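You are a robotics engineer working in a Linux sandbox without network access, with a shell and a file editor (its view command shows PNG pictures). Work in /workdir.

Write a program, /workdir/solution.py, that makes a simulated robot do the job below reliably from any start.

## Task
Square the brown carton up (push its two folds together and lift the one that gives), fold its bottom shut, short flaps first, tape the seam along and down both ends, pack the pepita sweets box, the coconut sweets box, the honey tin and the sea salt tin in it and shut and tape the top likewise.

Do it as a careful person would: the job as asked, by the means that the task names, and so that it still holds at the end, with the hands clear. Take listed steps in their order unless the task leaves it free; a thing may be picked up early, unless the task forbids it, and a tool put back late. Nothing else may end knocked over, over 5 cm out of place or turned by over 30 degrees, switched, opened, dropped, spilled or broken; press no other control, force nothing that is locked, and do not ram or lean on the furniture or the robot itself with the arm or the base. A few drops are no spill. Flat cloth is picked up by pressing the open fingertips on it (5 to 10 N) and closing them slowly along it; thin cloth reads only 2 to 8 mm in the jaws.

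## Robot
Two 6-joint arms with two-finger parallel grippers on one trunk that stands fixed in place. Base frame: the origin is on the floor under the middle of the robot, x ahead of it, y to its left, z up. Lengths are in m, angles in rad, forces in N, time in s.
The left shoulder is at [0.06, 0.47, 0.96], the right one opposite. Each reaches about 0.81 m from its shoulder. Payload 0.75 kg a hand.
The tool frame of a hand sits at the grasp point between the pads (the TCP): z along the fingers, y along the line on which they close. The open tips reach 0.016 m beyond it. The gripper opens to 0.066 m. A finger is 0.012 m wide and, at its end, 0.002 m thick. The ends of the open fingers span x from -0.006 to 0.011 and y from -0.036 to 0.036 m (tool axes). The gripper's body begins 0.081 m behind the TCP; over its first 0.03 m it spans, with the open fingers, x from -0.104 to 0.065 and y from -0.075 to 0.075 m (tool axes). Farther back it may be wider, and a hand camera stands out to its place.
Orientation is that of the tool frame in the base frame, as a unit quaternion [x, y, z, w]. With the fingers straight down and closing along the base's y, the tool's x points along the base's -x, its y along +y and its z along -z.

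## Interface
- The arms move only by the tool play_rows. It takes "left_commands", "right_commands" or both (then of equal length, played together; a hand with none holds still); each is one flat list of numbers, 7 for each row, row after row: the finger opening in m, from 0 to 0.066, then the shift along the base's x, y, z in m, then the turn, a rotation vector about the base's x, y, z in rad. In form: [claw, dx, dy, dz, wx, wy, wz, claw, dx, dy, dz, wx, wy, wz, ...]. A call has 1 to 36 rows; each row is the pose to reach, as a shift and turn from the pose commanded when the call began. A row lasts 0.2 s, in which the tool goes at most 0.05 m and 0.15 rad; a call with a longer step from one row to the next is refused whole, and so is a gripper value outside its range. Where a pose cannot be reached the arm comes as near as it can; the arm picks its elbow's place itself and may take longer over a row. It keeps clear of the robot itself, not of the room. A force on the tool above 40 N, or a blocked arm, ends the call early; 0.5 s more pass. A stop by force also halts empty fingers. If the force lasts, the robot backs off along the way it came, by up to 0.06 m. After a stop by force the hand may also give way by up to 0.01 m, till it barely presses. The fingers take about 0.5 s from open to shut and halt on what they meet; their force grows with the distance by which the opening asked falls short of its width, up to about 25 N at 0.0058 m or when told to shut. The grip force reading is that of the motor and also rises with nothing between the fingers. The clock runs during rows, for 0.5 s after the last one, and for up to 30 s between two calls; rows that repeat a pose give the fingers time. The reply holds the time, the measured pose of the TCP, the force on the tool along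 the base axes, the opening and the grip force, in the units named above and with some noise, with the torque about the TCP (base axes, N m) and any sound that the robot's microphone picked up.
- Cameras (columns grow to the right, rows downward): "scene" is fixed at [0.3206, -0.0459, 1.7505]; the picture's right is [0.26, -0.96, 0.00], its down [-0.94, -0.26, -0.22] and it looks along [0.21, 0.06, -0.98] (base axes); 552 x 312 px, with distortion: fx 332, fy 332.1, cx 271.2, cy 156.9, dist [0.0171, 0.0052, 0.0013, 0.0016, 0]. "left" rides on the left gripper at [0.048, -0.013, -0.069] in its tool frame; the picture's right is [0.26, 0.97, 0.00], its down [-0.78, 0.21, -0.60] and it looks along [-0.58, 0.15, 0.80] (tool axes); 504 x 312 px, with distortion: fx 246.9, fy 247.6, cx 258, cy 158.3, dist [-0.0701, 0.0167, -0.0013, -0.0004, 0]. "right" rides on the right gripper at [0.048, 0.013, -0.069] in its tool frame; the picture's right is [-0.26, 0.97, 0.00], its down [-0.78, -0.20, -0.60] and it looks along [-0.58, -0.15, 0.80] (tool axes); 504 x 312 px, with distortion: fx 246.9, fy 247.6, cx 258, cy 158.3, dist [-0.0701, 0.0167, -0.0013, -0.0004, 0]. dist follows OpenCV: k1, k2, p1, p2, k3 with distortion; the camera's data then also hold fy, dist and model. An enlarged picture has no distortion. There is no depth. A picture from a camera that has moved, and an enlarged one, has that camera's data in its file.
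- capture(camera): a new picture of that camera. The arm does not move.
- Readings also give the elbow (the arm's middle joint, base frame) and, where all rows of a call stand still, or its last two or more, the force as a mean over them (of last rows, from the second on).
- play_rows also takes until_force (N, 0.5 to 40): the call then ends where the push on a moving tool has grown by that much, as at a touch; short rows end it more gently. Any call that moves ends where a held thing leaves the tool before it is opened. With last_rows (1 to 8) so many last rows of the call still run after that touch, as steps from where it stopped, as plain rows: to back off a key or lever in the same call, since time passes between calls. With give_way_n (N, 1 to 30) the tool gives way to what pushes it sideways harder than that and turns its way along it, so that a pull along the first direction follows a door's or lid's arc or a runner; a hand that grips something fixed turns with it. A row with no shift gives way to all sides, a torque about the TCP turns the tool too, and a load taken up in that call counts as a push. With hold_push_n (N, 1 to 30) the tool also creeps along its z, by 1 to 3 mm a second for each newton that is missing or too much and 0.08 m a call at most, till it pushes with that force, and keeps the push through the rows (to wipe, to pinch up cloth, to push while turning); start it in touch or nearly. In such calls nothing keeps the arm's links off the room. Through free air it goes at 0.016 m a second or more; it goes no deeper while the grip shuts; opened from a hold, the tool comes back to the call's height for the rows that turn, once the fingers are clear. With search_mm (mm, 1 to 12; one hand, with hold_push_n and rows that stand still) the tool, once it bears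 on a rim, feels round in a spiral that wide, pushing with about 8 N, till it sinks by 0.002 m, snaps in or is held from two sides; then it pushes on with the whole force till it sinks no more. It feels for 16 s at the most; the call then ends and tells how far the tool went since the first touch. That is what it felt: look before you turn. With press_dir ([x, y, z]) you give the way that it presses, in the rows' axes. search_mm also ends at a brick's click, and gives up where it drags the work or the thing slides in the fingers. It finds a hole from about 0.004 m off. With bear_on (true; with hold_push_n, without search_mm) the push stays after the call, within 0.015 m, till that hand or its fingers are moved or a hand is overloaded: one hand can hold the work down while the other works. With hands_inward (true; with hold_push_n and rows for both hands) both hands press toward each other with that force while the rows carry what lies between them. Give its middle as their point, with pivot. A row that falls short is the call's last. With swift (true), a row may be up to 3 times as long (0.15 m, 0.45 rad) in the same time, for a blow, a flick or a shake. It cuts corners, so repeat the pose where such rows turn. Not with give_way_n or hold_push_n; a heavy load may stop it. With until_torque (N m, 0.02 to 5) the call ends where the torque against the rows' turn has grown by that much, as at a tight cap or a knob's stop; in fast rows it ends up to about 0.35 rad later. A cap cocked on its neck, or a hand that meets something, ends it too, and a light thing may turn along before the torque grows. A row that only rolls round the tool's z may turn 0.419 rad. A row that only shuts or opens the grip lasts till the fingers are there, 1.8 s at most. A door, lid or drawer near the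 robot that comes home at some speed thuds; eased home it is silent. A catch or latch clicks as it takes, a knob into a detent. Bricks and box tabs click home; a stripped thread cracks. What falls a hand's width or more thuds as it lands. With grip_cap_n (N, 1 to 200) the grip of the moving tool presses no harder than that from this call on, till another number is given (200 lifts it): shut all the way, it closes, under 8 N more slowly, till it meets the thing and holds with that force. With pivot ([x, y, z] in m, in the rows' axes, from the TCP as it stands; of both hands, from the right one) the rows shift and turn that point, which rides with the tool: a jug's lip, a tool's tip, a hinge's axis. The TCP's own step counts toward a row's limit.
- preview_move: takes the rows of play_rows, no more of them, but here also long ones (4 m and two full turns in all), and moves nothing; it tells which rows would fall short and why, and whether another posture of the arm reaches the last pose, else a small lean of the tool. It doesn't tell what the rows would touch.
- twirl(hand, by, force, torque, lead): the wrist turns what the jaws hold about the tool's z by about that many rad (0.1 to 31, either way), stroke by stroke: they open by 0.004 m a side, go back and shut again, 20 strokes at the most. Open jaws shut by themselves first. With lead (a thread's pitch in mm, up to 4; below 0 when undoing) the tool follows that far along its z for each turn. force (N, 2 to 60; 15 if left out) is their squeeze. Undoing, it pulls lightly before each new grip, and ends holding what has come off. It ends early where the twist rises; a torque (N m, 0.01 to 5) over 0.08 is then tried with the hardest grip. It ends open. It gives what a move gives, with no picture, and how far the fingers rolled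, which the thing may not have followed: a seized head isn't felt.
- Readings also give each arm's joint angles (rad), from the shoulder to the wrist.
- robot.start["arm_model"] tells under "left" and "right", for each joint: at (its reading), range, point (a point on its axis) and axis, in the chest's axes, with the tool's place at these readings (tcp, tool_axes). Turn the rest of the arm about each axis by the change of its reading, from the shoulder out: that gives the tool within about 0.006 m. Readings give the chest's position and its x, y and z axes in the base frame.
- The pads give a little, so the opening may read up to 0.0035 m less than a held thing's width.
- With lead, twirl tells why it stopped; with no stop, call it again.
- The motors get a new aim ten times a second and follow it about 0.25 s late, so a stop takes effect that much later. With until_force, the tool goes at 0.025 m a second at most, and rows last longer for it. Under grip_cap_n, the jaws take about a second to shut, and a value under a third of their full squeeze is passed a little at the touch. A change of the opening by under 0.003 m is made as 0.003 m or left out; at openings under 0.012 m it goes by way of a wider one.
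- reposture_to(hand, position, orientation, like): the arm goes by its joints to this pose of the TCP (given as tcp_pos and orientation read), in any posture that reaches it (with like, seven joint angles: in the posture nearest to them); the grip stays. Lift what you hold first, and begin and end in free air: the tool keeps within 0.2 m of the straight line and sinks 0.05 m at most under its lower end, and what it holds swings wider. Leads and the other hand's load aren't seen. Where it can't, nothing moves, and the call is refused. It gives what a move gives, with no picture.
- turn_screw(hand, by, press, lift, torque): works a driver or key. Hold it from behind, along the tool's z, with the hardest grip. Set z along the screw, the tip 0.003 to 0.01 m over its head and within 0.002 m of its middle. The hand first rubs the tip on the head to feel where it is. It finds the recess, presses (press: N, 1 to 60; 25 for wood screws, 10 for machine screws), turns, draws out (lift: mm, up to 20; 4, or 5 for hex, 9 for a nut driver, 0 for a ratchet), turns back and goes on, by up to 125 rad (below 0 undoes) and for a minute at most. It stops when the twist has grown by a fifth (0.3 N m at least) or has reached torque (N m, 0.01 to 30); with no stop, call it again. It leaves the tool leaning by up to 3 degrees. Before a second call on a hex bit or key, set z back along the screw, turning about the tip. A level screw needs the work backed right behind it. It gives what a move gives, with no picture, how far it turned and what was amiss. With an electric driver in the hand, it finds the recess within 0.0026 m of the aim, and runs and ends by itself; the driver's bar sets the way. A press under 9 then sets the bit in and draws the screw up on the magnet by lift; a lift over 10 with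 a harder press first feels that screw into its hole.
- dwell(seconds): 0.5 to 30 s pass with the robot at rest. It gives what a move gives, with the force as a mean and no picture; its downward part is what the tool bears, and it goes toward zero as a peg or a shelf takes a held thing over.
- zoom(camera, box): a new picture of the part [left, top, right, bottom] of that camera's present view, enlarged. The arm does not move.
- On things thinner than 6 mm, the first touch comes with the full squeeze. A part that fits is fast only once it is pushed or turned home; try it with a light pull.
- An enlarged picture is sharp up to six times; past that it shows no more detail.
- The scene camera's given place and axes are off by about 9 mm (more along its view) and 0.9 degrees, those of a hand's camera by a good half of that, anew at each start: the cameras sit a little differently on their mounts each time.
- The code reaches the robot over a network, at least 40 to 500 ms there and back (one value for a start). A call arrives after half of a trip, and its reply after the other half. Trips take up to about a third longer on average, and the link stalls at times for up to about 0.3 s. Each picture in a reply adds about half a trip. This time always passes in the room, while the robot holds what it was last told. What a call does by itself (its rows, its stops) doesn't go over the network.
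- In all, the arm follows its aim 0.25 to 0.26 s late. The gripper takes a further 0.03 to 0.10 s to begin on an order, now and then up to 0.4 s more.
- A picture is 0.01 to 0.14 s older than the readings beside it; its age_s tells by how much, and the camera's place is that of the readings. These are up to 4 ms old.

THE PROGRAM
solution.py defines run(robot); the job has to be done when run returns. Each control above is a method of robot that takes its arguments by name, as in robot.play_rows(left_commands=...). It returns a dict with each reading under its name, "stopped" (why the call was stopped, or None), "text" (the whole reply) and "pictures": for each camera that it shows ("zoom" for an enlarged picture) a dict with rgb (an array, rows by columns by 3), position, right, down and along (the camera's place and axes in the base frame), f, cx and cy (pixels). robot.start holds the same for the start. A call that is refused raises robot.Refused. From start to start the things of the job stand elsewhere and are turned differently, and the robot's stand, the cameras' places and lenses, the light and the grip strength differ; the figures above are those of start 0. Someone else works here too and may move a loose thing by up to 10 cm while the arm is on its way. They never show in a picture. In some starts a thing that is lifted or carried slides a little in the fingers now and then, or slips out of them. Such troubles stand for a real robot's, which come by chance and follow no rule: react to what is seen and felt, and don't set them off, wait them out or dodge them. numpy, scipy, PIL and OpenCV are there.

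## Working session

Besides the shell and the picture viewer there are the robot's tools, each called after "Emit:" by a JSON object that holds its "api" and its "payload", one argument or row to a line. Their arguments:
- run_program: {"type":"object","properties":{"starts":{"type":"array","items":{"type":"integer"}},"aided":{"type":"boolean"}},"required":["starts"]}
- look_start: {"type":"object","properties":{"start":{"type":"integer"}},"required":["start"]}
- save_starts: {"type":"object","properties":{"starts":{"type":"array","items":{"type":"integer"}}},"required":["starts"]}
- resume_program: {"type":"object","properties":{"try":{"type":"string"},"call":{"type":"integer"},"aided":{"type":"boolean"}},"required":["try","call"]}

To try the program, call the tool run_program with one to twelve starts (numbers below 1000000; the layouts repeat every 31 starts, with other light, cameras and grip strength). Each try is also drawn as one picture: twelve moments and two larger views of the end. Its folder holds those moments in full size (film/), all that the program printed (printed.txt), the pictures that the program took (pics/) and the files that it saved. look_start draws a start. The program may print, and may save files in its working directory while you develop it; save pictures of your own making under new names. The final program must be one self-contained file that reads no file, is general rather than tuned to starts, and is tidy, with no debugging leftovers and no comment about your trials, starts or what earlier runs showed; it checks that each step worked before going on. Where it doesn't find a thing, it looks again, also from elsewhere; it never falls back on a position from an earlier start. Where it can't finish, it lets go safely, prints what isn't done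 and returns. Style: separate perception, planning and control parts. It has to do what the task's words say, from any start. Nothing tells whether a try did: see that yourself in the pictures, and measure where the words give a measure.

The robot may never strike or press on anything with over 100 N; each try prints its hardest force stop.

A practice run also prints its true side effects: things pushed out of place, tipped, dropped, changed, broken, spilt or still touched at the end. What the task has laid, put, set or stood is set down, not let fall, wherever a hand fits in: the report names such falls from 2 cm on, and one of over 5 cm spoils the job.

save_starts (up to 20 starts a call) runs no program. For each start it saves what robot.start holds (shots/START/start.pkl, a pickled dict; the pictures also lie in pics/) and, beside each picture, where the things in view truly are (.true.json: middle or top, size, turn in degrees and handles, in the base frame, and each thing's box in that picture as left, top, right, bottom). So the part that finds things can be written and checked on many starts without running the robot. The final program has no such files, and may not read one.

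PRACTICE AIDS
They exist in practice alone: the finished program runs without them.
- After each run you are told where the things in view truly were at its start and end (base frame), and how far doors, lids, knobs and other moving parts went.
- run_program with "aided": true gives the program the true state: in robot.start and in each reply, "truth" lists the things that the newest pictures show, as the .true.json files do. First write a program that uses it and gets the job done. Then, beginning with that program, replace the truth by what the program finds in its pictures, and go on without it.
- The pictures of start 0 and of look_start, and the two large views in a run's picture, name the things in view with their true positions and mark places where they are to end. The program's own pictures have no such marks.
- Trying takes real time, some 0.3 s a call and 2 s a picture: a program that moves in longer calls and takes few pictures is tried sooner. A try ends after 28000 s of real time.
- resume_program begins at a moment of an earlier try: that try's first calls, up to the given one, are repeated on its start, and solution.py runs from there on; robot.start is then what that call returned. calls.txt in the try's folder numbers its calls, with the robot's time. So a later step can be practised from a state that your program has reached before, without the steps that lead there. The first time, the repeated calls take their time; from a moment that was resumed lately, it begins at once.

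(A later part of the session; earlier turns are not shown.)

Emit:
{"api": "run_program", "payload": {
  "starts": [9,18,2],
  "aided": true
}}

```text
start 9: the program ran to its end; ended at 471 s after 316 calls; force stops 0; side effects: pc carton back bottom is still touched; pc carton front bottom is still touched; picture: runs/068_start9/film.png
truly, at the start (base frame, m): pepita sweets box middle [0.494, 0.118, 0.753], turned 83.0 degrees; brown carton inside top [0.504, -0.182, 0.803], turned -85.0 degrees; coconut sweets box middle [0.596, 0.217, 0.758], turned 91.0 degrees; honey tin middle [0.59, 0.112, 0.759], turned 87.0 degrees; sea salt tin middle [0.5, 0.223, 0.759], turned 87.0 degrees; brown carton left bottom flap middle [0.464, -0.155, 0.738], turned to 0.0 degrees (shut 90.0, open 0.0); brown carton front bottom flap middle [0.462, -0.185, 0.732], turned to 0.0 degrees (shut 90.0, open 0.0); brown carton left wall middle [0.546, -0.148, 0.738], turned to 2.0 degrees (shut 90.0, open 0.0); brown carton back bottom flap middle [0.474, -0.325, 0.741], turned to 0.0 degrees (shut 90.0, open 0.0); brown carton back wall middle [0.56, -0.318, 0.741], turned to 178.0 degrees (shut 90.0, open 0.0); brown carton left top flap middle [0.628, -0.142, 0.738], turned to 0.0 degrees (shut 90.0, open 0.0); brown carton front top flap middle [0.634, -0.171, 0.732], turned to 0.0 degrees (shut 90.0, open 0.0)
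truly, at the end (base frame, m): brown carton middle [0.554, -0.041, 0.851], turned 168.0 degrees; pepita sweets box middle [0.494, 0.118, 0.753], turned 83.0 degrees; brown carton inside top [0.539, -0.111, 0.896], turned 168.0 degrees; coconut sweets box middle [0.596, 0.217, 0.758], turned 91.0 degrees; honey tin middle [0.59, 0.112, 0.759], turned 87.0 degrees; sea salt tin middle [0.5, 0.223, 0.759], turned 87.0 degrees; brown carton right bottom flap middle [0.471, -0.098, 0.898], turned to 90.0 degrees (shut 90.0, open 0.0); brown carton back bottom flap middle [0.526, -0.145, 0.902], turned to 90.3 degrees (shut 90.0, open 0.0); brown carton right wall middle [0.437, -0.09, 0.851], turned to 87.4 degrees (shut 90.0, open 0.0); brown carton front bottom flap middle [0.547, -0.075, 0.902], turned to 89.4 degrees (shut 90.0, open 0.0); brown carton back wall middle [0.519, -0.18, 0.851], turned to 92.6 degrees (shut 90.0, open 0.0); brown carton left bottom flap middle [0.602, -0.122, 0.898], turned to 90.0 degrees (shut 90.0, open 0.0); brown carton right top flap middle [0.437, -0.089, 0.769], turned to -0.0 degrees (shut 90.0, open 0.0); brown carton front top flap middle [0.554, -0.041, 0.765], turned to 0.6 degrees (shut 90.0, open 0.0); parts board middle [0.545, 0.165, 0.734], turned 87.0 degrees; red tape gun middle [0.563, -0.668, 0.759], turned 13.0 degrees
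truly, parts that move: brown carton left bottom flap turns from 90 (shut) to 0 (open) degrees: 0 at the start, -0.1 to 97.5 on the way, 90 at the end; brown carton front bottom flap turns from 90 (shut) to 0 (open) degrees: 0 at the start, -2.1 to 90.3 on the way, 89.4 at the end; brown carton left wall turns from 90 (shut) to 0 (open) degrees: 2 at the start, 2 to 135 on the way, 87.4 at the end; brown carton back bottom flap turns from 90 (shut) to 0 (open) degrees: 0 at the start, -0.6 to 90.3 on the way, 90.3 at the end; brown carton back wall turns from 90 (shut) to 0 (open) degrees: 178 at the start, 45 to 178 on the way, 92.6 at the end; brown carton left top flap turns from 90 (shut) to 0 (open) degrees: 0 at the start, 0 to 0 on the way, 0 at the end; brown carton front top flap turns from 90 (shut) to 0 (open) degrees: 0 at the start, -1.1 to 2.7 on the way, 0.6 at the end; brown carton back top flap turns from 90 (shut) to 0 (open) degrees: 0 at the start, 0 to 3.5 on the way, 0.5 at the end
83 t132 look_around car [4 3 0] tap [6 3 0] pep [1 4 0] coc [0 5 0] hon [1 5 0] sea [1 4 0] table 0.730 0.430
102 t166 make_room car [4 3 0] tap [ 7  2 -1] pep [1 4 0] coc [0 5 0] hon [1 5 0] sea [1 4 0] table 0.730 0.430
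seat [1.3, -0.1] seat [1.2, 0.8] seat [0.5, 2.4] 140 30 0.3426 0.0109 LW=30 [ 0  7 -2] [1 1 1] [  3 -10   2] [ 1 -2  1]
158 t257 square_up carton [ 0.54  -0.186  0.804] yaw 95.4 sk 3 fl [ 1 -1  0  0] | true [ 0.536 -0.186  0.732] -85.0 LW=87
169 up LW=82 [ 0 -1  0] [0 3 2] [-4 -1 -1] [-1  1  1]
178 t293 stand_up carton [ 0.547 -0.112  0.851] yaw -12.3 sk 8 fl [-1  0  0  1] | true [ 0.569 -0.049  0.851] 167.0 LW=82
202 t324 creased carton [ 0.537 -0.112  0.851] yaw -13.0 sk 2 fl [44 -1  0  0] | true [ 0.553 -0.047  0.851] 167.0 KTF=1 FBF=-2 LBF=44 LW=88
229 t356 creased carton [ 0.535 -0.11   0.851] yaw -16.0 sk 3 fl [44 -1 47  1] | true [ 0.556 -0.046  0.851] 164.0 FTF=1 LBF=44 LW=87 RBF=45
239 SETBACK stopped in row 3 (right hand): the held thing left the tool; the commanded pose is now the measured one shut_flaps:1843>nip_near_flap:1828>grip
241 nipped 0.0177 LBF=44 LW=88 RBF=146 [1 0 0] [-3  0  1] [ 2  2 -1] [1 2 8]
251 t389 nipped carton [ 0.539 -0.105  0.851] yaw -12.9 sk 2 fl [44 -1 85  0] | true [ 0.555 -0.039  0.851] 167.0 LBF=44 LW=87 RBF=86
288 locked KTF=2 FBF=90 LBF=97 LW=87 RBF=90 [0 1 6] [2 1 1] [2 0 3] [-3  6 -3]
308 held KBF=90 FBF=90 LBF=90 LW=87 RBF=90 [ 1 -1 13] [ 0 -1  1] [ 0  0 -1] [-3  3 -4]
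308 t463 shut_flaps carton [ 0.539 -0.105  0.851] yaw -12.9 sk 2 fl [90 90 85 90] | true [ 0.554 -0.041  0.851] 168.0 KBF=90 FBF=90 LBF=90 LW=87 RBF=90
312 t466 before tape carton [ 0.54  -0.107  0.851] yaw -11.2 sk 2 fl [89 88 82 90] | true [ 0.554 -0.041  0.851] 168.0 KBF=90 FBF=90 LBF=90 LW=87 RBF=90
316 SETBACK no room or reach to take up the tape gun tape_seam:1873>hoisting_spot>easiest

calls 316 t 470.4

start 18: the program ran to its end; ended at 303 s after 183 calls; force stops 0; side effects: none; picture: runs/068_start18/film.png
truly, at the start (base frame, m): brown carton middle [0.355, -0.24, 0.732], turned -83.0 degrees; pepita sweets box middle [0.383, 0.02, 0.753], turned 141.0 degrees; brown carton inside top [0.311, -0.246, 0.803], turned -83.0 degrees; coconut sweets box middle [0.352, 0.158, 0.758], turned 149.0 degrees; honey tin middle [0.438, 0.098, 0.759], turned 145.0 degrees; sea salt tin middle [0.297, 0.08, 0.759], turned 145.0 degrees; parts board middle [0.369, 0.087, 0.734], turned 145.0 degrees; brown carton left wall middle [0.351, -0.21, 0.738], turned to 2.0 degrees (shut 90.0, open 0.0); brown carton left bottom flap middle [0.269, -0.221, 0.738], turned to 0.0 degrees (shut 90.0, open 0.0); brown carton left top flap middle [0.433, -0.2, 0.738], turned to 0.0 degrees (shut 90.0, open 0.0); brown carton front bottom flap middle [0.269, -0.251, 0.732], turned to 0.0 degrees (shut 90.0, open 0.0); brown carton front top flap middle [0.44, -0.229, 0.732], turned to 0.0 degrees (shut 90.0, open 0.0); brown carton back wall middle [0.373, -0.379, 0.741], turned to 178.0 degrees (shut 90.0, open 0.0); brown carton back bottom flap middle [0.287, -0.39, 0.741], turned to 0.0 degrees (shut 90.0, open 0.0); brown carton back top flap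 middle [0.458, -0.368, 0.741], turned to 0.0 degrees (shut 90.0, open 0.0); carton leaflet middle [0.708, -0.204, 0.863], turned -82.0 degrees
truly, at the end (base frame, m): brown carton middle [0.451, -0.133, 0.851], turned 168.0 degrees; pepita sweets box middle [0.383, 0.02, 0.753], turned 141.0 degrees; brown carton inside top [0.436, -0.203, 0.896], turned 168.0 degrees; coconut sweets box middle [0.352, 0.158, 0.758], turned 149.0 degrees; honey tin middle [0.438, 0.098, 0.759], turned 145.0 degrees; sea salt tin middle [0.297, 0.08, 0.759], turned 145.0 degrees; brown carton front bottom flap middle [0.451, -0.133, 0.938], turned to 0.4 degrees (shut 90.0, open 0.0); brown carton right bottom flap middle [0.334, -0.18, 0.934], turned to 0.3 degrees (shut 90.0, open 0.0); brown carton back bottom flap middle [0.415, -0.272, 0.938], turned to -0.7 degrees (shut 90.0, open 0.0); brown carton right wall middle [0.333, -0.18, 0.851], turned to 87.7 degrees (shut 90.0, open 0.0); brown carton back wall middle [0.415, -0.272, 0.851], turned to 92.3 degrees (shut 90.0, open 0.0); brown carton left bottom flap middle [0.508, -0.218, 0.923], turned to 46.1 degrees (shut 90.0, open 0.0); parts board middle [0.369, 0.087, 0.734], turned 145.0 degrees; brown carton front top flap middle [0.451, -0.133, 0.765], turned to 0.3 degrees (shut 90.0, open 0.0); brown carton right top flap middle [0.333, -0.18, 0.769], turned to -0.0 degrees (shut 90.0, open 0.0); brown carton back top flap middle [0.415, -0.271, 0.765], turned to 1.3 degrees (shut 90.0, open 0.0)
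truly, parts that move: brown carton left wall turns from 90 (shut) to 0 (open) degrees: 2 at the start, 2 to 135 on the way, 87.7 at the end; brown carton left bottom flap turns from 90 (shut) to 0 (open) degrees: 0 at the start, 0 to 92.7 on the way, 46.1 at the end; brown carton left top flap turns from 90 (shut) to 0 (open) degrees: 0 at the start, 0 to 0 on the way, 0 at the end; brown carton front bottom flap turns from 90 (shut) to 0 (open) degrees: 0 at the start, 0 to 0.4 on the way, 0.4 at the end; brown carton front top flap turns from 90 (shut) to 0 (open) degrees: 0 at the start, 0 to 11.7 on the way, 0.3 at the end; brown carton back wall turns from 90 (shut) to 0 (open) degrees: 178 at the start, 45 to 178 on the way, 92.3 at the end; brown carton back bottom flap turns from 90 (shut) to 0 (open) degrees: 0 at the start, -0.7 to 0 on the way, -0.7 at the end; brown carton back top flap turns from 90 (shut) to 0 (open) degrees: 0 at the start, 0 to 1.3 on the way, 1.3 at the end
83 t131 look_around car [9 0 1] tap [9 1 0] pep [6 0 0] coc [4 0 1] hon [5 1 0] sea [ 5 -1  0] table 0.730 0.185
100 t162 make_room car [9 0 1] tap [10 -5 -1] pep [6 0 0] coc [4 0 1] hon [5 1 0] sea [ 5 -1  0] table 0.730 0.185
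seat [-0.2, -1.8] seat [-0.2, 0.8] seat [0.3, -1.3] 126 30 0.3431 0.0112 LW=31 [ 1  5 -3] [1 1 0] [  3 -10   0] [ 3 -2  1]
144 t239 square_up carton [ 0.404 -0.187  0.804] yaw 103.7 sk 4 fl [ 1 -2  0  1] | true [ 0.396 -0.183  0.732] -77.0 LW=86 LTA=42 STA=77 TTA=117
153 up FTF=11 LW=86 [ 1 -1  1] [0 4 6] [0 1 5] [3 1 9]
162 t275 stand_up carton [ 0.451 -0.201  0.851] yaw -11.5 sk 3 fl [ 0  0  0 -1] | true [ 0.462 -0.132  0.851] 168.0 LW=86 LTA=42 STA=77 TTA=117
183 t302 creased carton [ 0.44  -0.202  0.851] yaw -11.8 sk 2 fl [46  0  0  0] | true [ 0.451 -0.133  0.851] 168.0 KTF=1 LBF=46 LW=88 LTA=42 STA=77 TTA=117
183 SETBACK no room or reach to fold the near flap shut_flaps:1840>fold_short:1810>begin:1785>stroke>easiest

calls 183 t 302.6

start 2: the program ran to its end; ended at 435 s after 304 calls; force stops 0; side effects: pc carton back bottom is still touched; pc carton front bottom is still touched; picture: runs/068_start2/film.png
truly, at the start (base frame, m): brown carton middle [0.492, -0.148, 0.732], turned -74.0 degrees; pepita sweets box middle [0.483, 0.167, 0.753], turned 88.0 degrees; brown carton inside top [0.449, -0.16, 0.803], turned -74.0 degrees; coconut sweets box middle [0.575, 0.276, 0.758], turned 96.0 degrees; honey tin middle [0.579, 0.171, 0.759], turned 92.0 degrees; sea salt tin middle [0.479, 0.272, 0.759], turned 92.0 degrees; brown carton left bottom flap middle [0.404, -0.142, 0.738], turned to 0.0 degrees (shut 90.0, open 0.0); parts board middle [0.529, 0.219, 0.734], turned 92.0 degrees; brown carton front bottom flap middle [0.409, -0.172, 0.732], turned to 0.0 degrees (shut 90.0, open 0.0); brown carton left wall middle [0.483, -0.119, 0.738], turned to 2.0 degrees (shut 90.0, open 0.0); brown carton back bottom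 flap middle [0.449, -0.306, 0.741], turned to 0.0 degrees (shut 90.0, open 0.0); brown carton left top flap middle [0.563, -0.096, 0.738], turned to 0.0 degrees (shut 90.0, open 0.0); brown carton back wall middle [0.531, -0.282, 0.741], turned to 178.0 degrees (shut 90.0, open 0.0); brown carton front top flap middle [0.575, -0.124, 0.732], turned to 0.0 degrees (shut 90.0, open 0.0); brown carton back top flap middle [0.614, -0.258, 0.741], turned to 0.0 degrees (shut 90.0, open 0.0)
truly, at the end (base frame, m): brown carton middle [0.478, -0.024, 0.851], turned 179.0 degrees; pepita sweets box middle [0.483, 0.167, 0.753], turned 88.0 degrees; brown carton inside top [0.477, -0.096, 0.896], turned 179.0 degrees; coconut sweets box middle [0.575, 0.276, 0.758], turned 96.0 degrees; honey tin middle [0.579, 0.171, 0.759], turned 92.0 degrees; sea salt tin middle [0.479, 0.272, 0.759], turned 92.0 degrees; brown carton right bottom flap middle [0.409, -0.096, 0.898], turned to 90.0 degrees (shut 90.0, open 0.0); brown carton back bottom flap middle [0.472, -0.132, 0.902], turned to 90.3 degrees (shut 90.0, open 0.0); brown carton right wall middle [0.373, -0.094, 0.851], turned to 88.0 degrees (shut 90.0, open 0.0); brown carton front bottom flap middle [0.478, -0.06, 0.902], turned to 89.4 degrees (shut 90.0, open 0.0); brown carton left bottom flap middle [0.541, -0.096, 0.898], turned to 90.0 degrees (shut 90.0, open 0.0); brown carton right top flap middle [0.373, -0.094, 0.769], turned to -0.0 degrees (shut 90.0, open 0.0); brown carton front top flap middle [0.478, -0.024, 0.765], turned to -0.2 degrees (shut 90.0, open 0.0); brown carton left top flap middle [0.577, -0.097, 0.769], turned to 0.0 degrees (shut 90.0, open 0.0); parts board middle [0.529, 0.219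, 0.734], turned 92.0 degrees; red tape gun middle [0.562, -0.59, 0.759], turned 2.0 degrees
truly, parts that move: brown carton left bottom flap turns from 90 (shut) to 0 (open) degrees: 0 at the start, -0.2 to 95.7 on the way, 90 at the end; brown carton front bottom flap turns from 90 (shut) to 0 (open) degrees: 0 at the start, -1 to 90.3 on the way, 89.4 at the end; brown carton left wall turns from 90 (shut) to 0 (open) degrees: 2 at the start, 2 to 135 on the way, 88 at the end; brown carton back bottom flap turns from 90 (shut) to 0 (open) degrees: 0 at the start, -0.2 to 90.3 on the way, 90.3 at the end; brown carton left top flap turns from 90 (shut) to 0 (open) degrees: 0 at the start, 0 to 0 on the way, 0 at the end; brown carton back wall turns from 90 (shut) to 0 (open) degrees: 178 at the start, 45 to 178 on the way, 92 at the end; brown carton front top flap turns from 90 (shut) to 0 (open) degrees: 0 at the start, -0.8 to 3.1 on the way, -0.2 at the end; brown carton back top flap turns from 90 (shut) to 0 (open) degrees: 0 at the start, -0.4 to 2.7 on the way, 1.4 at the end
83 t125 look_around car [2 7 2] tap [7 8 1] pep [-3  8  1] coc [-4  8  1] hon [-3  8  0] sea [-4  8  0] table 0.730 0.370
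100 t154 make_room car [2 7 2] tap [11  9  0] pep [-3  8  1] coc [-4  8  1] hon [-3  8  0] sea [-4  8  0] table 0.730 0.370
seat [0.0, 1.1] seat [0.0, 0.4] 127 30 0.3397 0.0113 LW=30 [-2  7  0] [1 0 0] [ 5 -8  0] [1 0 1]
147 t227 square_up carton [ 0.495 -0.147  0.803] yaw 108.2 sk 3 fl [ 0 -1  2  0] | true [ 0.491 -0.151  0.732] -73.0 LW=87
157 up FTF=1 LW=82 RBF=2 [ 0 -1 -1] [-2  0  0] [-2 -2  1] [0 2 3]
166 t261 stand_up carton [ 0.484 -0.092  0.85 ] yaw -1.1 sk 7 fl [-1  0  3  0] | true [ 0.493 -0.028  0.851] 178.0 FTF=1 LW=82 RBF=2
190 t292 creased carton [ 0.475 -0.096  0.85 ] yaw -1.5 sk 2 fl [45 -1  3  0] | true [ 0.479 -0.031  0.851] 178.0 KTF=1 LBF=45 LW=88 RBF=1
214 t321 creased carton [ 0.474 -0.092  0.85 ] yaw -1.4 sk 3 fl [46 -1 48  0] | true [ 0.478 -0.026  0.851] 177.0 FTF=2 LBF=45 LW=87 RBF=47
225 SETBACK stopped in row 3 (right hand): the held thing left the tool; the commanded pose is now the measured one shut_flaps:1843>nip_near_flap:1828>grip
227 nipped 0.0170 FTF=1 LBF=45 LW=88 RBF=150 [0 0 1] [-1  1  1] [2 2 0] [2 2 4]
237 t351 nipped carton [ 0.475 -0.086  0.85 ] yaw 0.7 sk 2 fl [46 -1 91  0] | true [ 0.476 -0.02   0.851] 180.0 FTF=1 LBF=44 LW=88 RBF=90
274 locked FBF=90 LBF=96 LW=88 RBF=90 [0 1 6] [1 0 1] [0 0 3] [ 1 -2 -2]
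296 held KBF=90 KTF=1 FBF=89 LBF=90 LW=88 RBF=90 [ 0  0 15] [1 0 0] [-1  0 -1] [-2  3 -2]
296 t427 shut_flaps carton [ 0.475 -0.086  0.85 ] yaw 0.7 sk 2 fl [90 90 91 90] | true [ 0.478 -0.024  0.851] 179.0 KBF=90 KTF=1 FBF=89 LBF=90 LW=88 RBF=90
300 t431 before tape carton [ 0.477 -0.089  0.85 ] yaw 0.0 sk 2 fl [89 87 91 89] | true [ 0.478 -0.024  0.851] 179.0 KBF=90 KTF=1 FBF=89 LBF=90 LW=88 RBF=90
304 SETBACK no room or reach to take up the tape gun tape_seam:1873>hoisting_spot>easiest

calls 304 t 434.8
```

```bash
cd /workdir; cat part/3_planning.py part/4z_plans.py
```

```text
# ======================================================================================================
# Planning: reach, clearance and ways through free air
# ======================================================================================================

class Setback(Exception):
    """Something did not go as planned."""


SIDES = ('left', 'right')
STRAIGHT_WRIST = 0.22      # nearer than this to straight, the wrist cannot follow rows
EASY = 0.8
RESTING = vec(0.1, -0.5, 1.9, 0, 1.4, 0)
ROBOT_STAND = {'platform': ((-0.4, -0.72, 0.79), (0.18, 0.72, 0.833)), 'mast': ((-0.4, -0.2, 0.8), (0.0, 0.2, 2.0))}


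class Planner:
    """Knows what stands in the room, as boxes, and finds what the arms can do among it."""

    def __init__(self, arms):
        self.arms = arms
        self.boxes = {}
        self.random = np.random.default_rng(0)
        for name, corners in ROBOT_STAND.items():
            self.put(name, corners)

    def put(self, name, corners, pose=np.eye(4)):
        low, high = np.min(corners, 0), np.max(corners, 0)
        self.boxes[name] = [(inverse(pose @ at((low + high) / 2)), (high - low) / 2)]

    def put_shape(self, name, shape):
        self.boxes[name] = [(inverse(pose @ at(solid.corners.mean(0))), np.ptp(solid.corners, axis=0) / 2)
                            for solid, pose in shape]

    def forget(self, name):
        self.boxes.pop(name, None)

    def distances(self, points, ignored=()):
        """How far each point is from the nearest thing."""
        nearest = np.full(points.shape[:-1], np.inf)
        for name in self.boxes.keys() - set(ignored):
            for into, half in self.boxes[name]:
                beyond = np.abs(points @ into[:3, :3].T + into[:3, 3]) - half
                nearest = np.minimum(nearest, length(np.maximum(beyond, 0)) + np.minimum(beyond.max(-1), 0))
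        return nearest

    def clearance(self, side, q, opening, touching=(), other_arm=False, carried=()):
        """For each posture, the arm's least distance from the room, from itself and from the other arm."""
        arm = self.arms[side]
        centres, radii = arm.kinematics.balls(q, opening, carried or arm.carried)
        gaps = self.distances(centres, touching) - radii
        gaps[..., radii <= 0.01] += 0.02 * bool(touching)
        foot = place_of(arm.kinematics.mount) - 0.1 * Z
        own = length(centres[..., 9:, None, :] - centres[..., None, :4, :]) - radii[9:, None] - radii[:4]
        least = [gaps.min(-1), own.min((-1, -2)), (length(centres[..., 9:, :] - foot) - radii[9:]).min(-1) - 0.1]
        if other_arm:
            others, other_radii = self.arms[SIDES[side == 'left']].balls()
            least.append((length(centres[..., None, :] - others) - radii[:, None] - other_radii).min((-1, -2)) - 0.01)
        return np.min(least, 0)

    def rated(self, side, path, opening, touching=(), carried=()):
        """The ease of a hand's path, up to 1 and below 0 if it cannot be done, and the posture to begin in."""
        path = np.reshape(path, (-1, 4, 4))
        arm, options = self.arms[side], [(-9.0, -9.0, None)]
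        for q in arm.kinematics.postures(filled_in([np.concatenate([path[:1], path])], 0.02, 6)[0]):
            if np.isfinite(q).all():
                slack = min((q - JOINT_LOW).min() - 0.03, (JOINT_HIGH - q).min() - 0.03,
                            2 * (np.abs(q[:, 4]).min() - STRAIGHT_WRIST), 1 - np.abs(np.diff(q, axis=0)).max())
                ease = min(slack / 0.25, 1)
                if ease > -1:
                    ease = min(ease, self.clearance(side, q, opening, touching, carried=carried).min() / 0.02)
                options.append((ease - 0.02 * np.abs(q[0] - arm.q).max(), ease, q[0]))
        return max(options, key=lambda option: option[0])[1:]

    def route(self, side, goal):
        """Postures that lead through free air from the arm's present one to the goal."""
        arm = self.arms[side]
        ends = np.array([arm.goal_q, goal])
        end_gaps = self.clearance(side, ends, arm.opening, other_arm=True)

        def free(q, margin):
            near_ends = (end_gaps - 0.002 + 0.03 * length(q[:, None] - ends)).min(1)
            return self.clearance(side, q, arm.opening, other_arm=True) > np.minimum(margin, near_ends)

        for count, margin in ((0, 0.025), (150, 0.025), (400, 0.02), (700, 0.01)):
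            nodes = ends[0] + self.random.uniform(-0.2, 1.2, (count, 1)).clip(0, 1) * (ends[1] - ends[0])
            nodes += self.random.normal(size=(count, 6)) * self.random.uniform(0.05, 0.7, (count, 1))
            usable = ((nodes > JOINT_LOW + 0.1) & (nodes < JOINT_HIGH - 0.1)).all(1) & (np.abs(nodes[:, 4]) > 0.35)
            nodes = np.vstack([ends, nodes[usable & free(nodes, margin + 0.01)]])
            costs = length((nodes[:, None] - nodes) * [1, 1, 1, 0.5, 0.5, 0.3]) + 0.05
            checked = set()
            for _ in range(600):
                after = dijkstra(costs, indices=1, return_predecessors=True)[1]
                if after[0] < 0:
                    break
                way = [0]
                while way[-1] != 1:
                    way.append(after[way[-1]])
                for i, j in set(zip(way, way[1:])) - checked:
                    checked.add((i, j))
                    if not free(np.linspace(nodes[i], nodes[j], 2 + int(costs[i, j] / 0.03)), margin).all():
                        costs[i, j] = costs[j, i] = 0
                if costs[way[:-1], way[1:]].all():
                    return nodes[way]
        raise Setback(f'no free way for the {side} arm')

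    def viewpoints(self, side, target, near, far, count=20000):
        """Free postures in which the hand's camera has the target in sight, and the camera's places."""
        low, high = vec(-0.6, -0.9, 0.7, -2.2, 0.45, -2.6), vec(1.3, 0.8, 2.5, 2.2, 1.9, 2.6)
        q = self.random.uniform(low, high, (count, 6))
        hands = self.arms[side].kinematics.hand(q)
        eyes = moved(hands, [(0.046, 0, -0.085)])[:, 0]
        gaze = hands[:, :3, :3] @ unit(vec(-0.36, -0.08 * self.arms[side].kinematics.mirror, 0.93))
        distance = length(target - eyes)
        good = ((unit(target - eyes) * gaze).sum(1) > 0.96) & (distance > near) & (distance < far)
        good[good] = self.clearance(side, q[good], OPEN, other_arm=True) > 0.04
        return q[good], eyes[good]

    def tour(self, side, targets, stops):
        """So many viewpoints for each target, as different as can be in every joint, in a short order."""
        chosen = [self.arms[side].q]
        for q in [self.viewpoints(side, target, 0.3, 0.62, 60000)[0] for target in targets] * stops:
            chosen.append(q[length((q[:, None] - chosen) / q.std(0)).min(1).argmax()])
        ordered = [chosen.pop(0)]
        while chosen:
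            ordered.append(chosen.pop(length(np.array(chosen) - ordered[-1]).argmin()))
        return ordered[1:]


def least(eases):
    """The least of the eases, which are not worked out further than to the first that cannot be done."""
    lowest = 1.0
    for ease in eases:
        lowest = min(lowest, ease)
        if lowest <= 0:
            break
    return lowest


def most(eases):
    """The greatest of the eases, which are not worked out further than to the first easy one."""
    greatest = -9.0
    for ease in eases:
        greatest = max(greatest, ease)
        if greatest > EASY:
            break
    return greatest


def easiest(options, ease, what):
    """The first of the options that is easy, or else the easiest that can be done."""
    best, best_ease = None, 0.0
    for option in options:
        own = ease(option)
        if own > EASY:
            return option
        if own > best_ease * 1.1:
            best, best_ease = option, own
    if not best_ease:
        raise Setback(f'no room or reach to {what}')
    return best


HULL = np.array(list(itertools.product(np.linspace(-0.105, 0.105, 7), np.linspace(-0.075, 0.075, 5),
                                       (-ON_FLAPS, -ON_BOTTOM, 0.03, ON_FLAPS))))


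def by_nearness(poses, start):
    """Upright poses, ordered by how little they are shifted and turned from the start."""
    return sorted(poses, key=lambda pose: length(place_of(pose - start)[:2])
                  + 0.002 * abs(wrapped(yaw_of(pose) - yaw_of(start))))


def grid(xs, ys, z, yaws):
    return [upright(x, y, z, yaw) for x, y, yaw in itertools.product(xs, ys, yaws)]


class Plans:
    """Chooses, among the ways to do a piece of work, one that suits this room."""

    def __init__(self, planner, table_z, table_front):
        self.planner, self.table_z, self.table_front = planner, table_z, table_front

    def ease(self, side, path, opening=0.0, touching=('carton',), carried=()):
        return self.planner.rated(side, path, opening, touching, carried)[0]

    def room(self, poses, overhang=0.0):
        """The ease with which the carton fits on the table in these poses."""
        points = moved(poses, HULL)
        low = points[..., 2] < self.table_z + 0.02
        return min(self.planner.distances(points, ('table', 'carton')).min() / 0.025,
                   (points[low][:, 0].min(initial=9) - self.table_front + overhang + 0.015) / 0.02)

    def stroke_ease(self, stroke, path):
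        return self.ease(stroke.side, path, stroke.opening, ('carton', 'tape gun')[:1 + bool(stroke.carried)],
                         stroke.carried)

    def stroke(self, name, pose):
        return easiest(STROKES[name].paths, lambda path: self.stroke_ease(STROKES[name], pose @ path), name)

    def work_ease(self, pose):
        """The ease of shutting and taping the carton in this pose, and of turning it over if it stands on its flaps."""
        on_flaps = pose[2, 3] - self.table_z > 0.1
        strokes = (STROKES if on_flaps else SEALING).values()
        return least(itertools.chain([self.room(pose, 0 if on_flaps else 0.02)], (
            most(self.stroke_ease(stroke, pose @ path) for path in stroke.paths) for stroke in strokes)))

    def work_pose(self, height):
        poses = grid(np.arange(0.38, 0.58, 0.015), np.arange(-0.22, -0.03, 0.02), self.table_z + height,
                     range(-24, 13, 6))
        return easiest(by_nearness(poses, upright(0.44, -0.1, 0, -4)), self.work_ease, 'work on the carton')

    def stand_up_paths(self, lying, standing, twists=(0,)):
        """The right hand's paths to stand the carton up. A twisted pinch first turns the carton as it lies."""
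        for twist in twists:
            edge = place_of(lying.pose @ pinch(lying, NEAR, 0, 0.012, 0, 0))
            poses = standing_up(at(edge) @ about_z(twist) @ at(-edge) @ lying.pose, standing)
            if self.room(poses[1:], 0.05) > 0.2:
                for roll, (lean, along) in itertools.product((0, 180), PINCH_LEANS):
                    yield poses @ pinch(lying, NEAR, along, 0.022, lean, roll)

    def stand_up(self, lying, standing):
        return easiest(self.stand_up_paths(lying, standing, (0, -8, -15, 8)), lambda path: 1.5 * self.pinch_ease(path),
                       'stand the carton up')

    def pinch_ease(self, path):
        return self.ease('right', joined(backed(path[0], 0.045), path), 0.04)

    def fold_ease(self, side, path):
        return min(self.ease(side, path) / 0.45, 1)

    def dragging_flat(self, flat):
        """The right hand's path to bring the flat carton where both hands get at its folds, or None if they do."""
        def ease(pose):
            corners = moved(pose @ FLAT_CARTON[0][1], FLAT_CARTON[0][0].edges[:, 0])
            return least(itertools.chain(
                [(moved(pose, [(0, -0.17, 0)])[0, 0] - self.table_front - 0.07) / 0.01,
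                 1 if pose is flat else self.planner.distances(corners, ('table', 'carton')).min() / 0.02],
                (most(self.fold_ease(side, opening_up(side, hold, pose)) for hold in FOLD_HOLDS) for side in SIDES)))

        steps = np.arange(-0.12, 0.121, 0.02)
        pose = easiest([flat] + by_nearness(np.array(grid(steps, steps, 0, [0])) @ flat, flat), ease, 'open the carton')
        if pose is not flat:
            return easiest([slid(flat, pose) @ pressing_flat(lean) for lean in (0, 10, 20)],
                           lambda path: self.ease('right', hovering(path), OPEN), 'move the flat carton')
        return None

    def squaring(self, flat, standing):
        """Where to slide the opened carton so that it can be stood up, and each hand's hold in its fold."""
        holds = {side: [(hold, later) for hold in FOLD_HOLDS if self.fold_ease(side, opening_up(side, hold, flat)) > 0.2
                        for later in (hold, (52, 18, hold[2]), (54, 30, hold[2]))] for side in SIDES}

        def eases(bed):
            yield self.room(standing_up(bed @ LYING, standing), 0.04)
            yield 2 * most(map(self.pinch_ease, self.stand_up_paths(Carton(bed @ LYING), standing)))
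            for side in SIDES:
                yield most(self.fold_ease(side, squaring(side, hold, flat, bed)) for hold in holds[side])

        beds = grid(np.arange(0.4, 0.57, 0.02), np.arange(-0.24, -0.05, 0.03), self.table_z, (-24, -12, 0, 12))
        bed = easiest([flat] + by_nearness(np.array(beds) @ shift(y=0.1), flat), lambda bed: least(eases(bed)),
                      'square the carton up')
        return bed, {side: easiest(holds[side], lambda hold: self.fold_ease(side, squaring(side, hold, flat, bed)),
                                   'hold the folds') for side in SIDES}

    def shifting(self, carton, end):
        """The right hand's path as it slides the standing carton by one of its flaps."""
        return easiest([slid(carton.pose, end) @ pinch(carton, flap, 0, 0.04 - 0.0006 * abs(lean), lean, roll)
                        for lean in (0, 18, -18, 30, -30) for flap in (RIGHT, NEAR) for roll in (0, 180)],
                       self.pinch_ease, 'shift the carton')

    def gun_room(self, poses):
        points = moved(poses, np.vstack([moved(pose, solid.corners) for solid, pose in TAPE_GUN]))
        return min(self.planner.distances(points, ('table', 'tape gun')).min() / 0.03,
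                   (poses[..., 0, 3].min() - self.table_front - 0.03) / 0.02)

    def gun_aside(self, gun):
        """A place for the tape gun that leaves more room for the work."""
        return easiest([spun(gun, dx, dy, 0) for dy in (-0.11, -0.08, -0.05) for dx in (0, -0.04, 0.04)], lambda spot: min(
            self.gun_room(spot), self.ease('right', slid(gun, spot) @ ON_HANDLE, 0.05, ['tape gun'])), 'move the tape gun')

    def hoisting_spot(self, gun, carton_pose):
        """Where to slide the tape gun so that it can be hoisted and carried through the whole stroke."""
        def eases(spot):
            there, back = carrying_gun(spot, carton_pose)
            yield self.gun_room(slid(gun, spot, 4)[1:])
            yield self.ease('right', joined(slid(gun, spot), hoisting(spot)) @ ON_HANDLE, 0.03, ['tape gun'])
            yield 2 * self.ease('right', there, 0.03, ['tape gun'], CARRIED_GUN)
            yield 2 * self.ease('right', back, 0.03, ['tape gun'], CARRIED_GUN)
            yield 4 * self.ease('right', joined(hoisting(spot) @ ON_HANDLE, there, carton_pose @ taping(), back),
                                0.03, ['tape gun', 'carton'])

        spots = grid(np.arange(0.34, 0.59, 0.04), np.arange(-0.68, -0.35, 0.04), gun[2, 3], (-30, -15, 0, 15))
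        return easiest([gun] + by_nearness(spots, gun), lambda spot: least(eases(spot)), 'take up the tape gun')

    def turning(self, start):
        """Where the carton is set down once it is turned over, and each hand's path in two parts."""
        def paths(name, end):
            side = STROKES[name].side
            return [(start @ path, turning_over(side, path, start, end, sense))
                    for path in STROKES[name].paths for sense in (1, -1)[:1 + (side == 'right')]]

        def ease(name, parts):
            return self.stroke_ease(STROKES[name], joined(*parts))

        names, steps = ('bear the carton', 'turn the carton'), np.arange(-0.06, 0.061, 0.02)
        below = raised(start, ON_BOTTOM - ON_FLAPS)
        end = easiest(by_nearness(np.array(grid(steps, steps, 0, [0])) @ below, below), lambda end: least(itertools.chain(
            [self.room(end, 0.01)], (1.5 * most(ease(name, parts) for parts in paths(name, end)) for name in names))),
            'turn the carton over')
        return end, {STROKES[name].side: easiest(paths(name, end), lambda parts: ease(name, parts), name) for name in names}
```

```bash
cd /workdir; cat part/6_lookout.py tools/world.py
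```

```text
class Lookout:
    """Takes pictures with the fixed camera and with the free hands, and keeps track of where things are."""

    def __init__(self, rig, planner):
        self.rig, self.planner = rig, planner
        self.overview = View(rig.robot.start['pictures']['scene'], 'scene')
        self.table_z = self.table_front = None
        self.poses, self.shapes = {}, {}

    def go(self, side, q):
        self.rig.travel(side, self.planner.route(side, q))

    def note(self, name, shape, pose):
        self.poses[name], self.shapes[name] = pose, placed(shape, pose)
        self.planner.put_shape(name, self.shapes[name])

    def forget(self, name):
        self.shapes.pop(name, None)
        self.planner.forget(name)

    def hand_view(self, side, q):
        self.go(side, q)
        self.rig.follow({side: self.rig.arms[side].goal}, openings={side: OPEN})
        return self.rig.view(side)

    def scene_view(self, target, radius):
        pixels = self.overview.pixels(target + radius * np.vstack([np.eye(3), -np.eye(3)]) @ self.overview.pose[:3, :3].T)
        half = self.overview.size / 2 * np.clip((np.ptp(pixels, axis=0) / self.overview.size).max(), 1 / 6, 1)
        middle = np.clip(pixels.mean(0), half, self.overview.size - half)
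        return self.rig.view('scene', np.r_[middle - half, middle + half])

    def views_of(self, target, radius, hands, elsewhere=False, steepness=0.5):
        """Pictures of a place from these hands, which keep out of the fixed camera's way, and from that."""
        views = []
        for side in hands:
            arm = self.rig.arms[side]
            q, eyes = self.planner.viewpoints(side, target, 0.16 + radius, 0.34 + radius)
            if len(q):
                centres, radii = arm.kinematics.balls(q, OPEN)
                aside = (length(np.cross(centres - target, unit(self.overview.eye - target))) - radii).min(1)
                way = np.abs(q - arm.q).max(1)
                cost = (np.abs(way - 1.2 * elsewhere) + 30 * np.maximum(radius - aside, 0)
                        + 20 * np.maximum(steepness - unit(eyes - target)[:, 2], 0))
                views.append(self.hand_view(side, q[cost.argmin()]))
        return views + [self.scene_view(target, radius)]

    def screened(self, views, *looked_for):
        for view in views:
            view.screens = [part for name, shape in self.shapes.items() if name not in looked_for for part in shape]
            view.screens.append(PLATFORM)
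        return views

    def survey(self):
        """Calibrate the arms and cameras, then find the table and all that is on it."""
        self.planner.put('table', [(0.18, -1, 0), (1.4, 1, 0.85)])
        self.planner.put('leaflet', [(0.58, -1, 0), (1.4, 1, 1.04)])
        for side in SIDES:
            self.go(side, RESTING)
        size = self.overview.size
        views = [self.rig.view('scene', np.r_[size * corner, size * corner + size / 2])
                 for corner in itertools.product((0, 0.5), repeat=2)]
        views.append(self.scene_view(vec(0.75, -0.2, 0.85), 0.2))
        for stops in (6, 4, 4):
            for side, target in zip(SIDES, (vec(0.55, 0.05, 0.75), vec(0.55, -0.35, 0.75))):
                tour = self.planner.tour(side, [target, vec(0.68, -0.2, 0.8)], stops)
                views += [self.hand_view(side, q) for q in tour]
                self.go(side, RESTING)
            calibration, marks, doubt = calibrated(views)
            if doubt < 0.002:
                break
        else:
            raise Setback('the pictures do not fit together')
        self.rig.adopt(calibration)
        for view, pose in zip(views, calibration.camera_poses(views)):
            view.balls = moved(pose @ inverse(view.pose), view.balls[0]), view.balls[1]
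            view.pose = pose
        self.take_stock(self.screened(views), marks)

    def take_stock(self, views, marks):
        front, right, left = table_extent(views, NOMINAL_TABLE_Z)
        middle = vec(front + 0.2, (left + right) / 2, NOMINAL_TABLE_Z)
        pose, _ = located(FLAT_CARTON, views, middle + 0.17 * Y, 0.18, range(-45, 46, 6), 0.015, 0.01)
        self.note('carton', FLAT_CARTON, pose)
        self.table_z = middle[2] = pose[2, 3]
        self.table_front, right, left = table_extent(views, self.table_z)
        self.planner.put('table', [(self.table_front, right, 0), (1.4, left, self.table_z)])
        self.planner.put('leaflet', *leaflet_extent(marks, middle))
        pose, _ = located(TAPE_GUN, views, middle + [0, -0.3, GUN_HALF_THICK], 0.25, range(-50, 51, 10), 0.012)
        self.note('tape gun', TAPE_GUN, pose)
        for name, solid in GOODS.items():
            pose, _ = located([(solid, np.eye(4))], views, middle + [0, 0.33, BOARD_HEIGHT], 0.27, yaws_of(name))
            self.note(name, [(solid, np.eye(4))], pose)
        among = np.mean([place_of(self.poses[name]) for name in GOODS], 0) - BOARD_HEIGHT * Z
        self.note('board', BOARD, located(BOARD, self.screened(views), among, 0.05, range(0, 180, 6))[0])

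    def find(self, name, shape, hands, yaws, radius, height_doubt=1e-4):
        """Look for an upright thing around its last known place, and again from elsewhere if need be."""
        last, views = self.poses[name], []
        middle = np.mean([moved(pose, solid.corners).mean(0) for solid, pose in placed(shape, last)], 0)
        for look in range(3):
            views = self.screened(views[:-1] + self.views_of(middle, radius + 0.04 * look, hands, look > 0), name)
            pose, match = located(shape, views, place_of(last), 0.12 + 0.08 * look, yaws, height_doubt=height_doubt)
            if match > 0.45:
                self.note(name, shape, pose)
                return pose
        raise Setback(f'the {name} is not to be seen')

    def confirm(self, name, hands):
        """Make sure, from where the hands are, that a thing has not been moved since it was found."""
        corners = np.vstack([moved(pose, solid.corners) for solid, pose in self.shapes[name]])
        views = [self.rig.view(side) for side in hands]
        views.append(self.scene_view(corners.mean(0), 0.03 + np.ptp(corners, axis=0).max() / 2))
        offset, _, support = fitted(lambda values: placed(self.shapes[name], shift(*values)), (0, 0), (0.015, 0.015),
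                                    self.screened(views, name))
        if length(offset) > 0.007 or support[:, 0].sum() < 0.25 * (support[:, 1].sum() - 10):
            print('confirm', name, offset * 1e3, support.sum(0))
            raise Setback(f'the {name} has been moved')

    def find_carton(self, expected, hands=SIDES, radius=0.12):
        """Look for the opened carton, which is expected to be as given but may stand elsewhere."""
        views = []
        for look in range(3):
            views = views[:-1] + self.views_of(place_of(expected.pose), 0.17 + 0.03 * look, hands, look > 0)
            carton, match = measured_carton(expected, self.screened(views, 'carton'), radius, self.table_front)
            if match > 0.3:
                self.note('carton', carton.shape, carton.pose)
                return carton
        raise Setback('the carton is not as it should be')


exec(open('/workdir/tools/lib.py').read())
def layout(st):
    """true-ish layout of a saved start"""
    f='/workdir/shots/%d/layout.pkl'%st
    if os.path.exists(f): return pickle.load(open(f,'rb'))
    S=pickle.load(open('/workdir/shots/%d/start.pkl'%st,'rb')); T={}
    for c in ('left','right','scene'):
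        T.update({t['name']:t for t in json.load(open('/workdir/shots/%d/pics/000_%s.true.json'%(st,c)))['things']})
    v=View(S['pictures']['scene'],'scene'); v.balls=tuple(map(np.concatenate,zip(*[Arm(s,S).balls() for s in SIDES]))); v.screens=[PLATFORM]
    P={n:upright(*T[n]['centre'][:2],.738,T[n]['yaw']) for n in GOODS}
    t=T.get('brown carton')
    P['carton']=upright(*t['centre'][:2],.73,t['yaw']+90)@shift(y=.1) if t else located(FLAT_CARTON,[v],vec(.56,-.06,.73),.08,range(-30,31,5))[0]
    c=place_of(P['carton']@shift(y=-.1)); t=T.get('red tape gun')
    P['tape gun']=upright(*t['centre'],t['yaw']) if t else located(TAPE_GUN,[v],c+[.04,-.38,.029],.08,range(-8,13,4))[0]
    P['board']=upright(*np.mean([place_of(P[n]) for n in GOODS],0)[:2],.73,T['honey tin']['yaw'])
    front={2:.33,19:.235,18:.21,4:.21,5:.33,13:.27}.get(st) or table_extent([v],.73)[0]
    pickle.dump((P,front),open(f,'wb')); return P,front
def furnish(lookout,st):
    P,front=layout(st); pl=lookout.planner; y=(P['carton']@shift(y=-.1))[1,3]
    lookout.table_z,lookout.table_front=.73,front
    pl.put('table',[(front,y-.65,0),(1.4,y+.55,.73)]); pl.put('leaflet',[(-.005,y-.25,0),(.2,y+.25,.33)],shift(front+.41,0,.73)@about_y(29))
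    for n,p in P.items(): lookout.note(n,{'carton':FLAT_CARTON,'tape gun':TAPE_GUN,'board':BOARD}.get(n) or [(GOODS[n],np.eye(4))],p)
def world(st):
    class R: start=pickle.load(open('/workdir/shots/%d/start.pkl'%st,'rb'))
    rig=Rig(R); lo=Lookout(rig,Planner(rig.arms)); furnish(lo,st); return lo
def why(pl,s,path,opening=.02,touching=('carton',),carried=()):
    """digit = ease; r reach, s singular, 4/6 -> f/t, c collision, e elbow"""
    e=pl.rated(s,path,opening,touching,carried)[0]
    if e>0: return str(min(9,int(e*10)))
    path=joined(path); out=[]
    for q in pl.arms[s].kinematics.postures(filled_in([joined(path[0],path)],.02,6)[0]):
        if not np.isfinite(q).all() or q[:,2].min()<.38: return '.'
        sl=np.r_[np.minimum(q-JOINT_LOW,JOINT_HIGH-q).min(0)-.03-(abs(np.diff(q,axis=0)).max(0)>3),abs(q[:,4]).min()-STRAIGHT_WRIST,pl.clearance(s,q,opening,touching,carried=carried).min()]
        out.append((sl.min(),'wSefbtsc'[sl.argmin()]))
    return max(out)[1]
```

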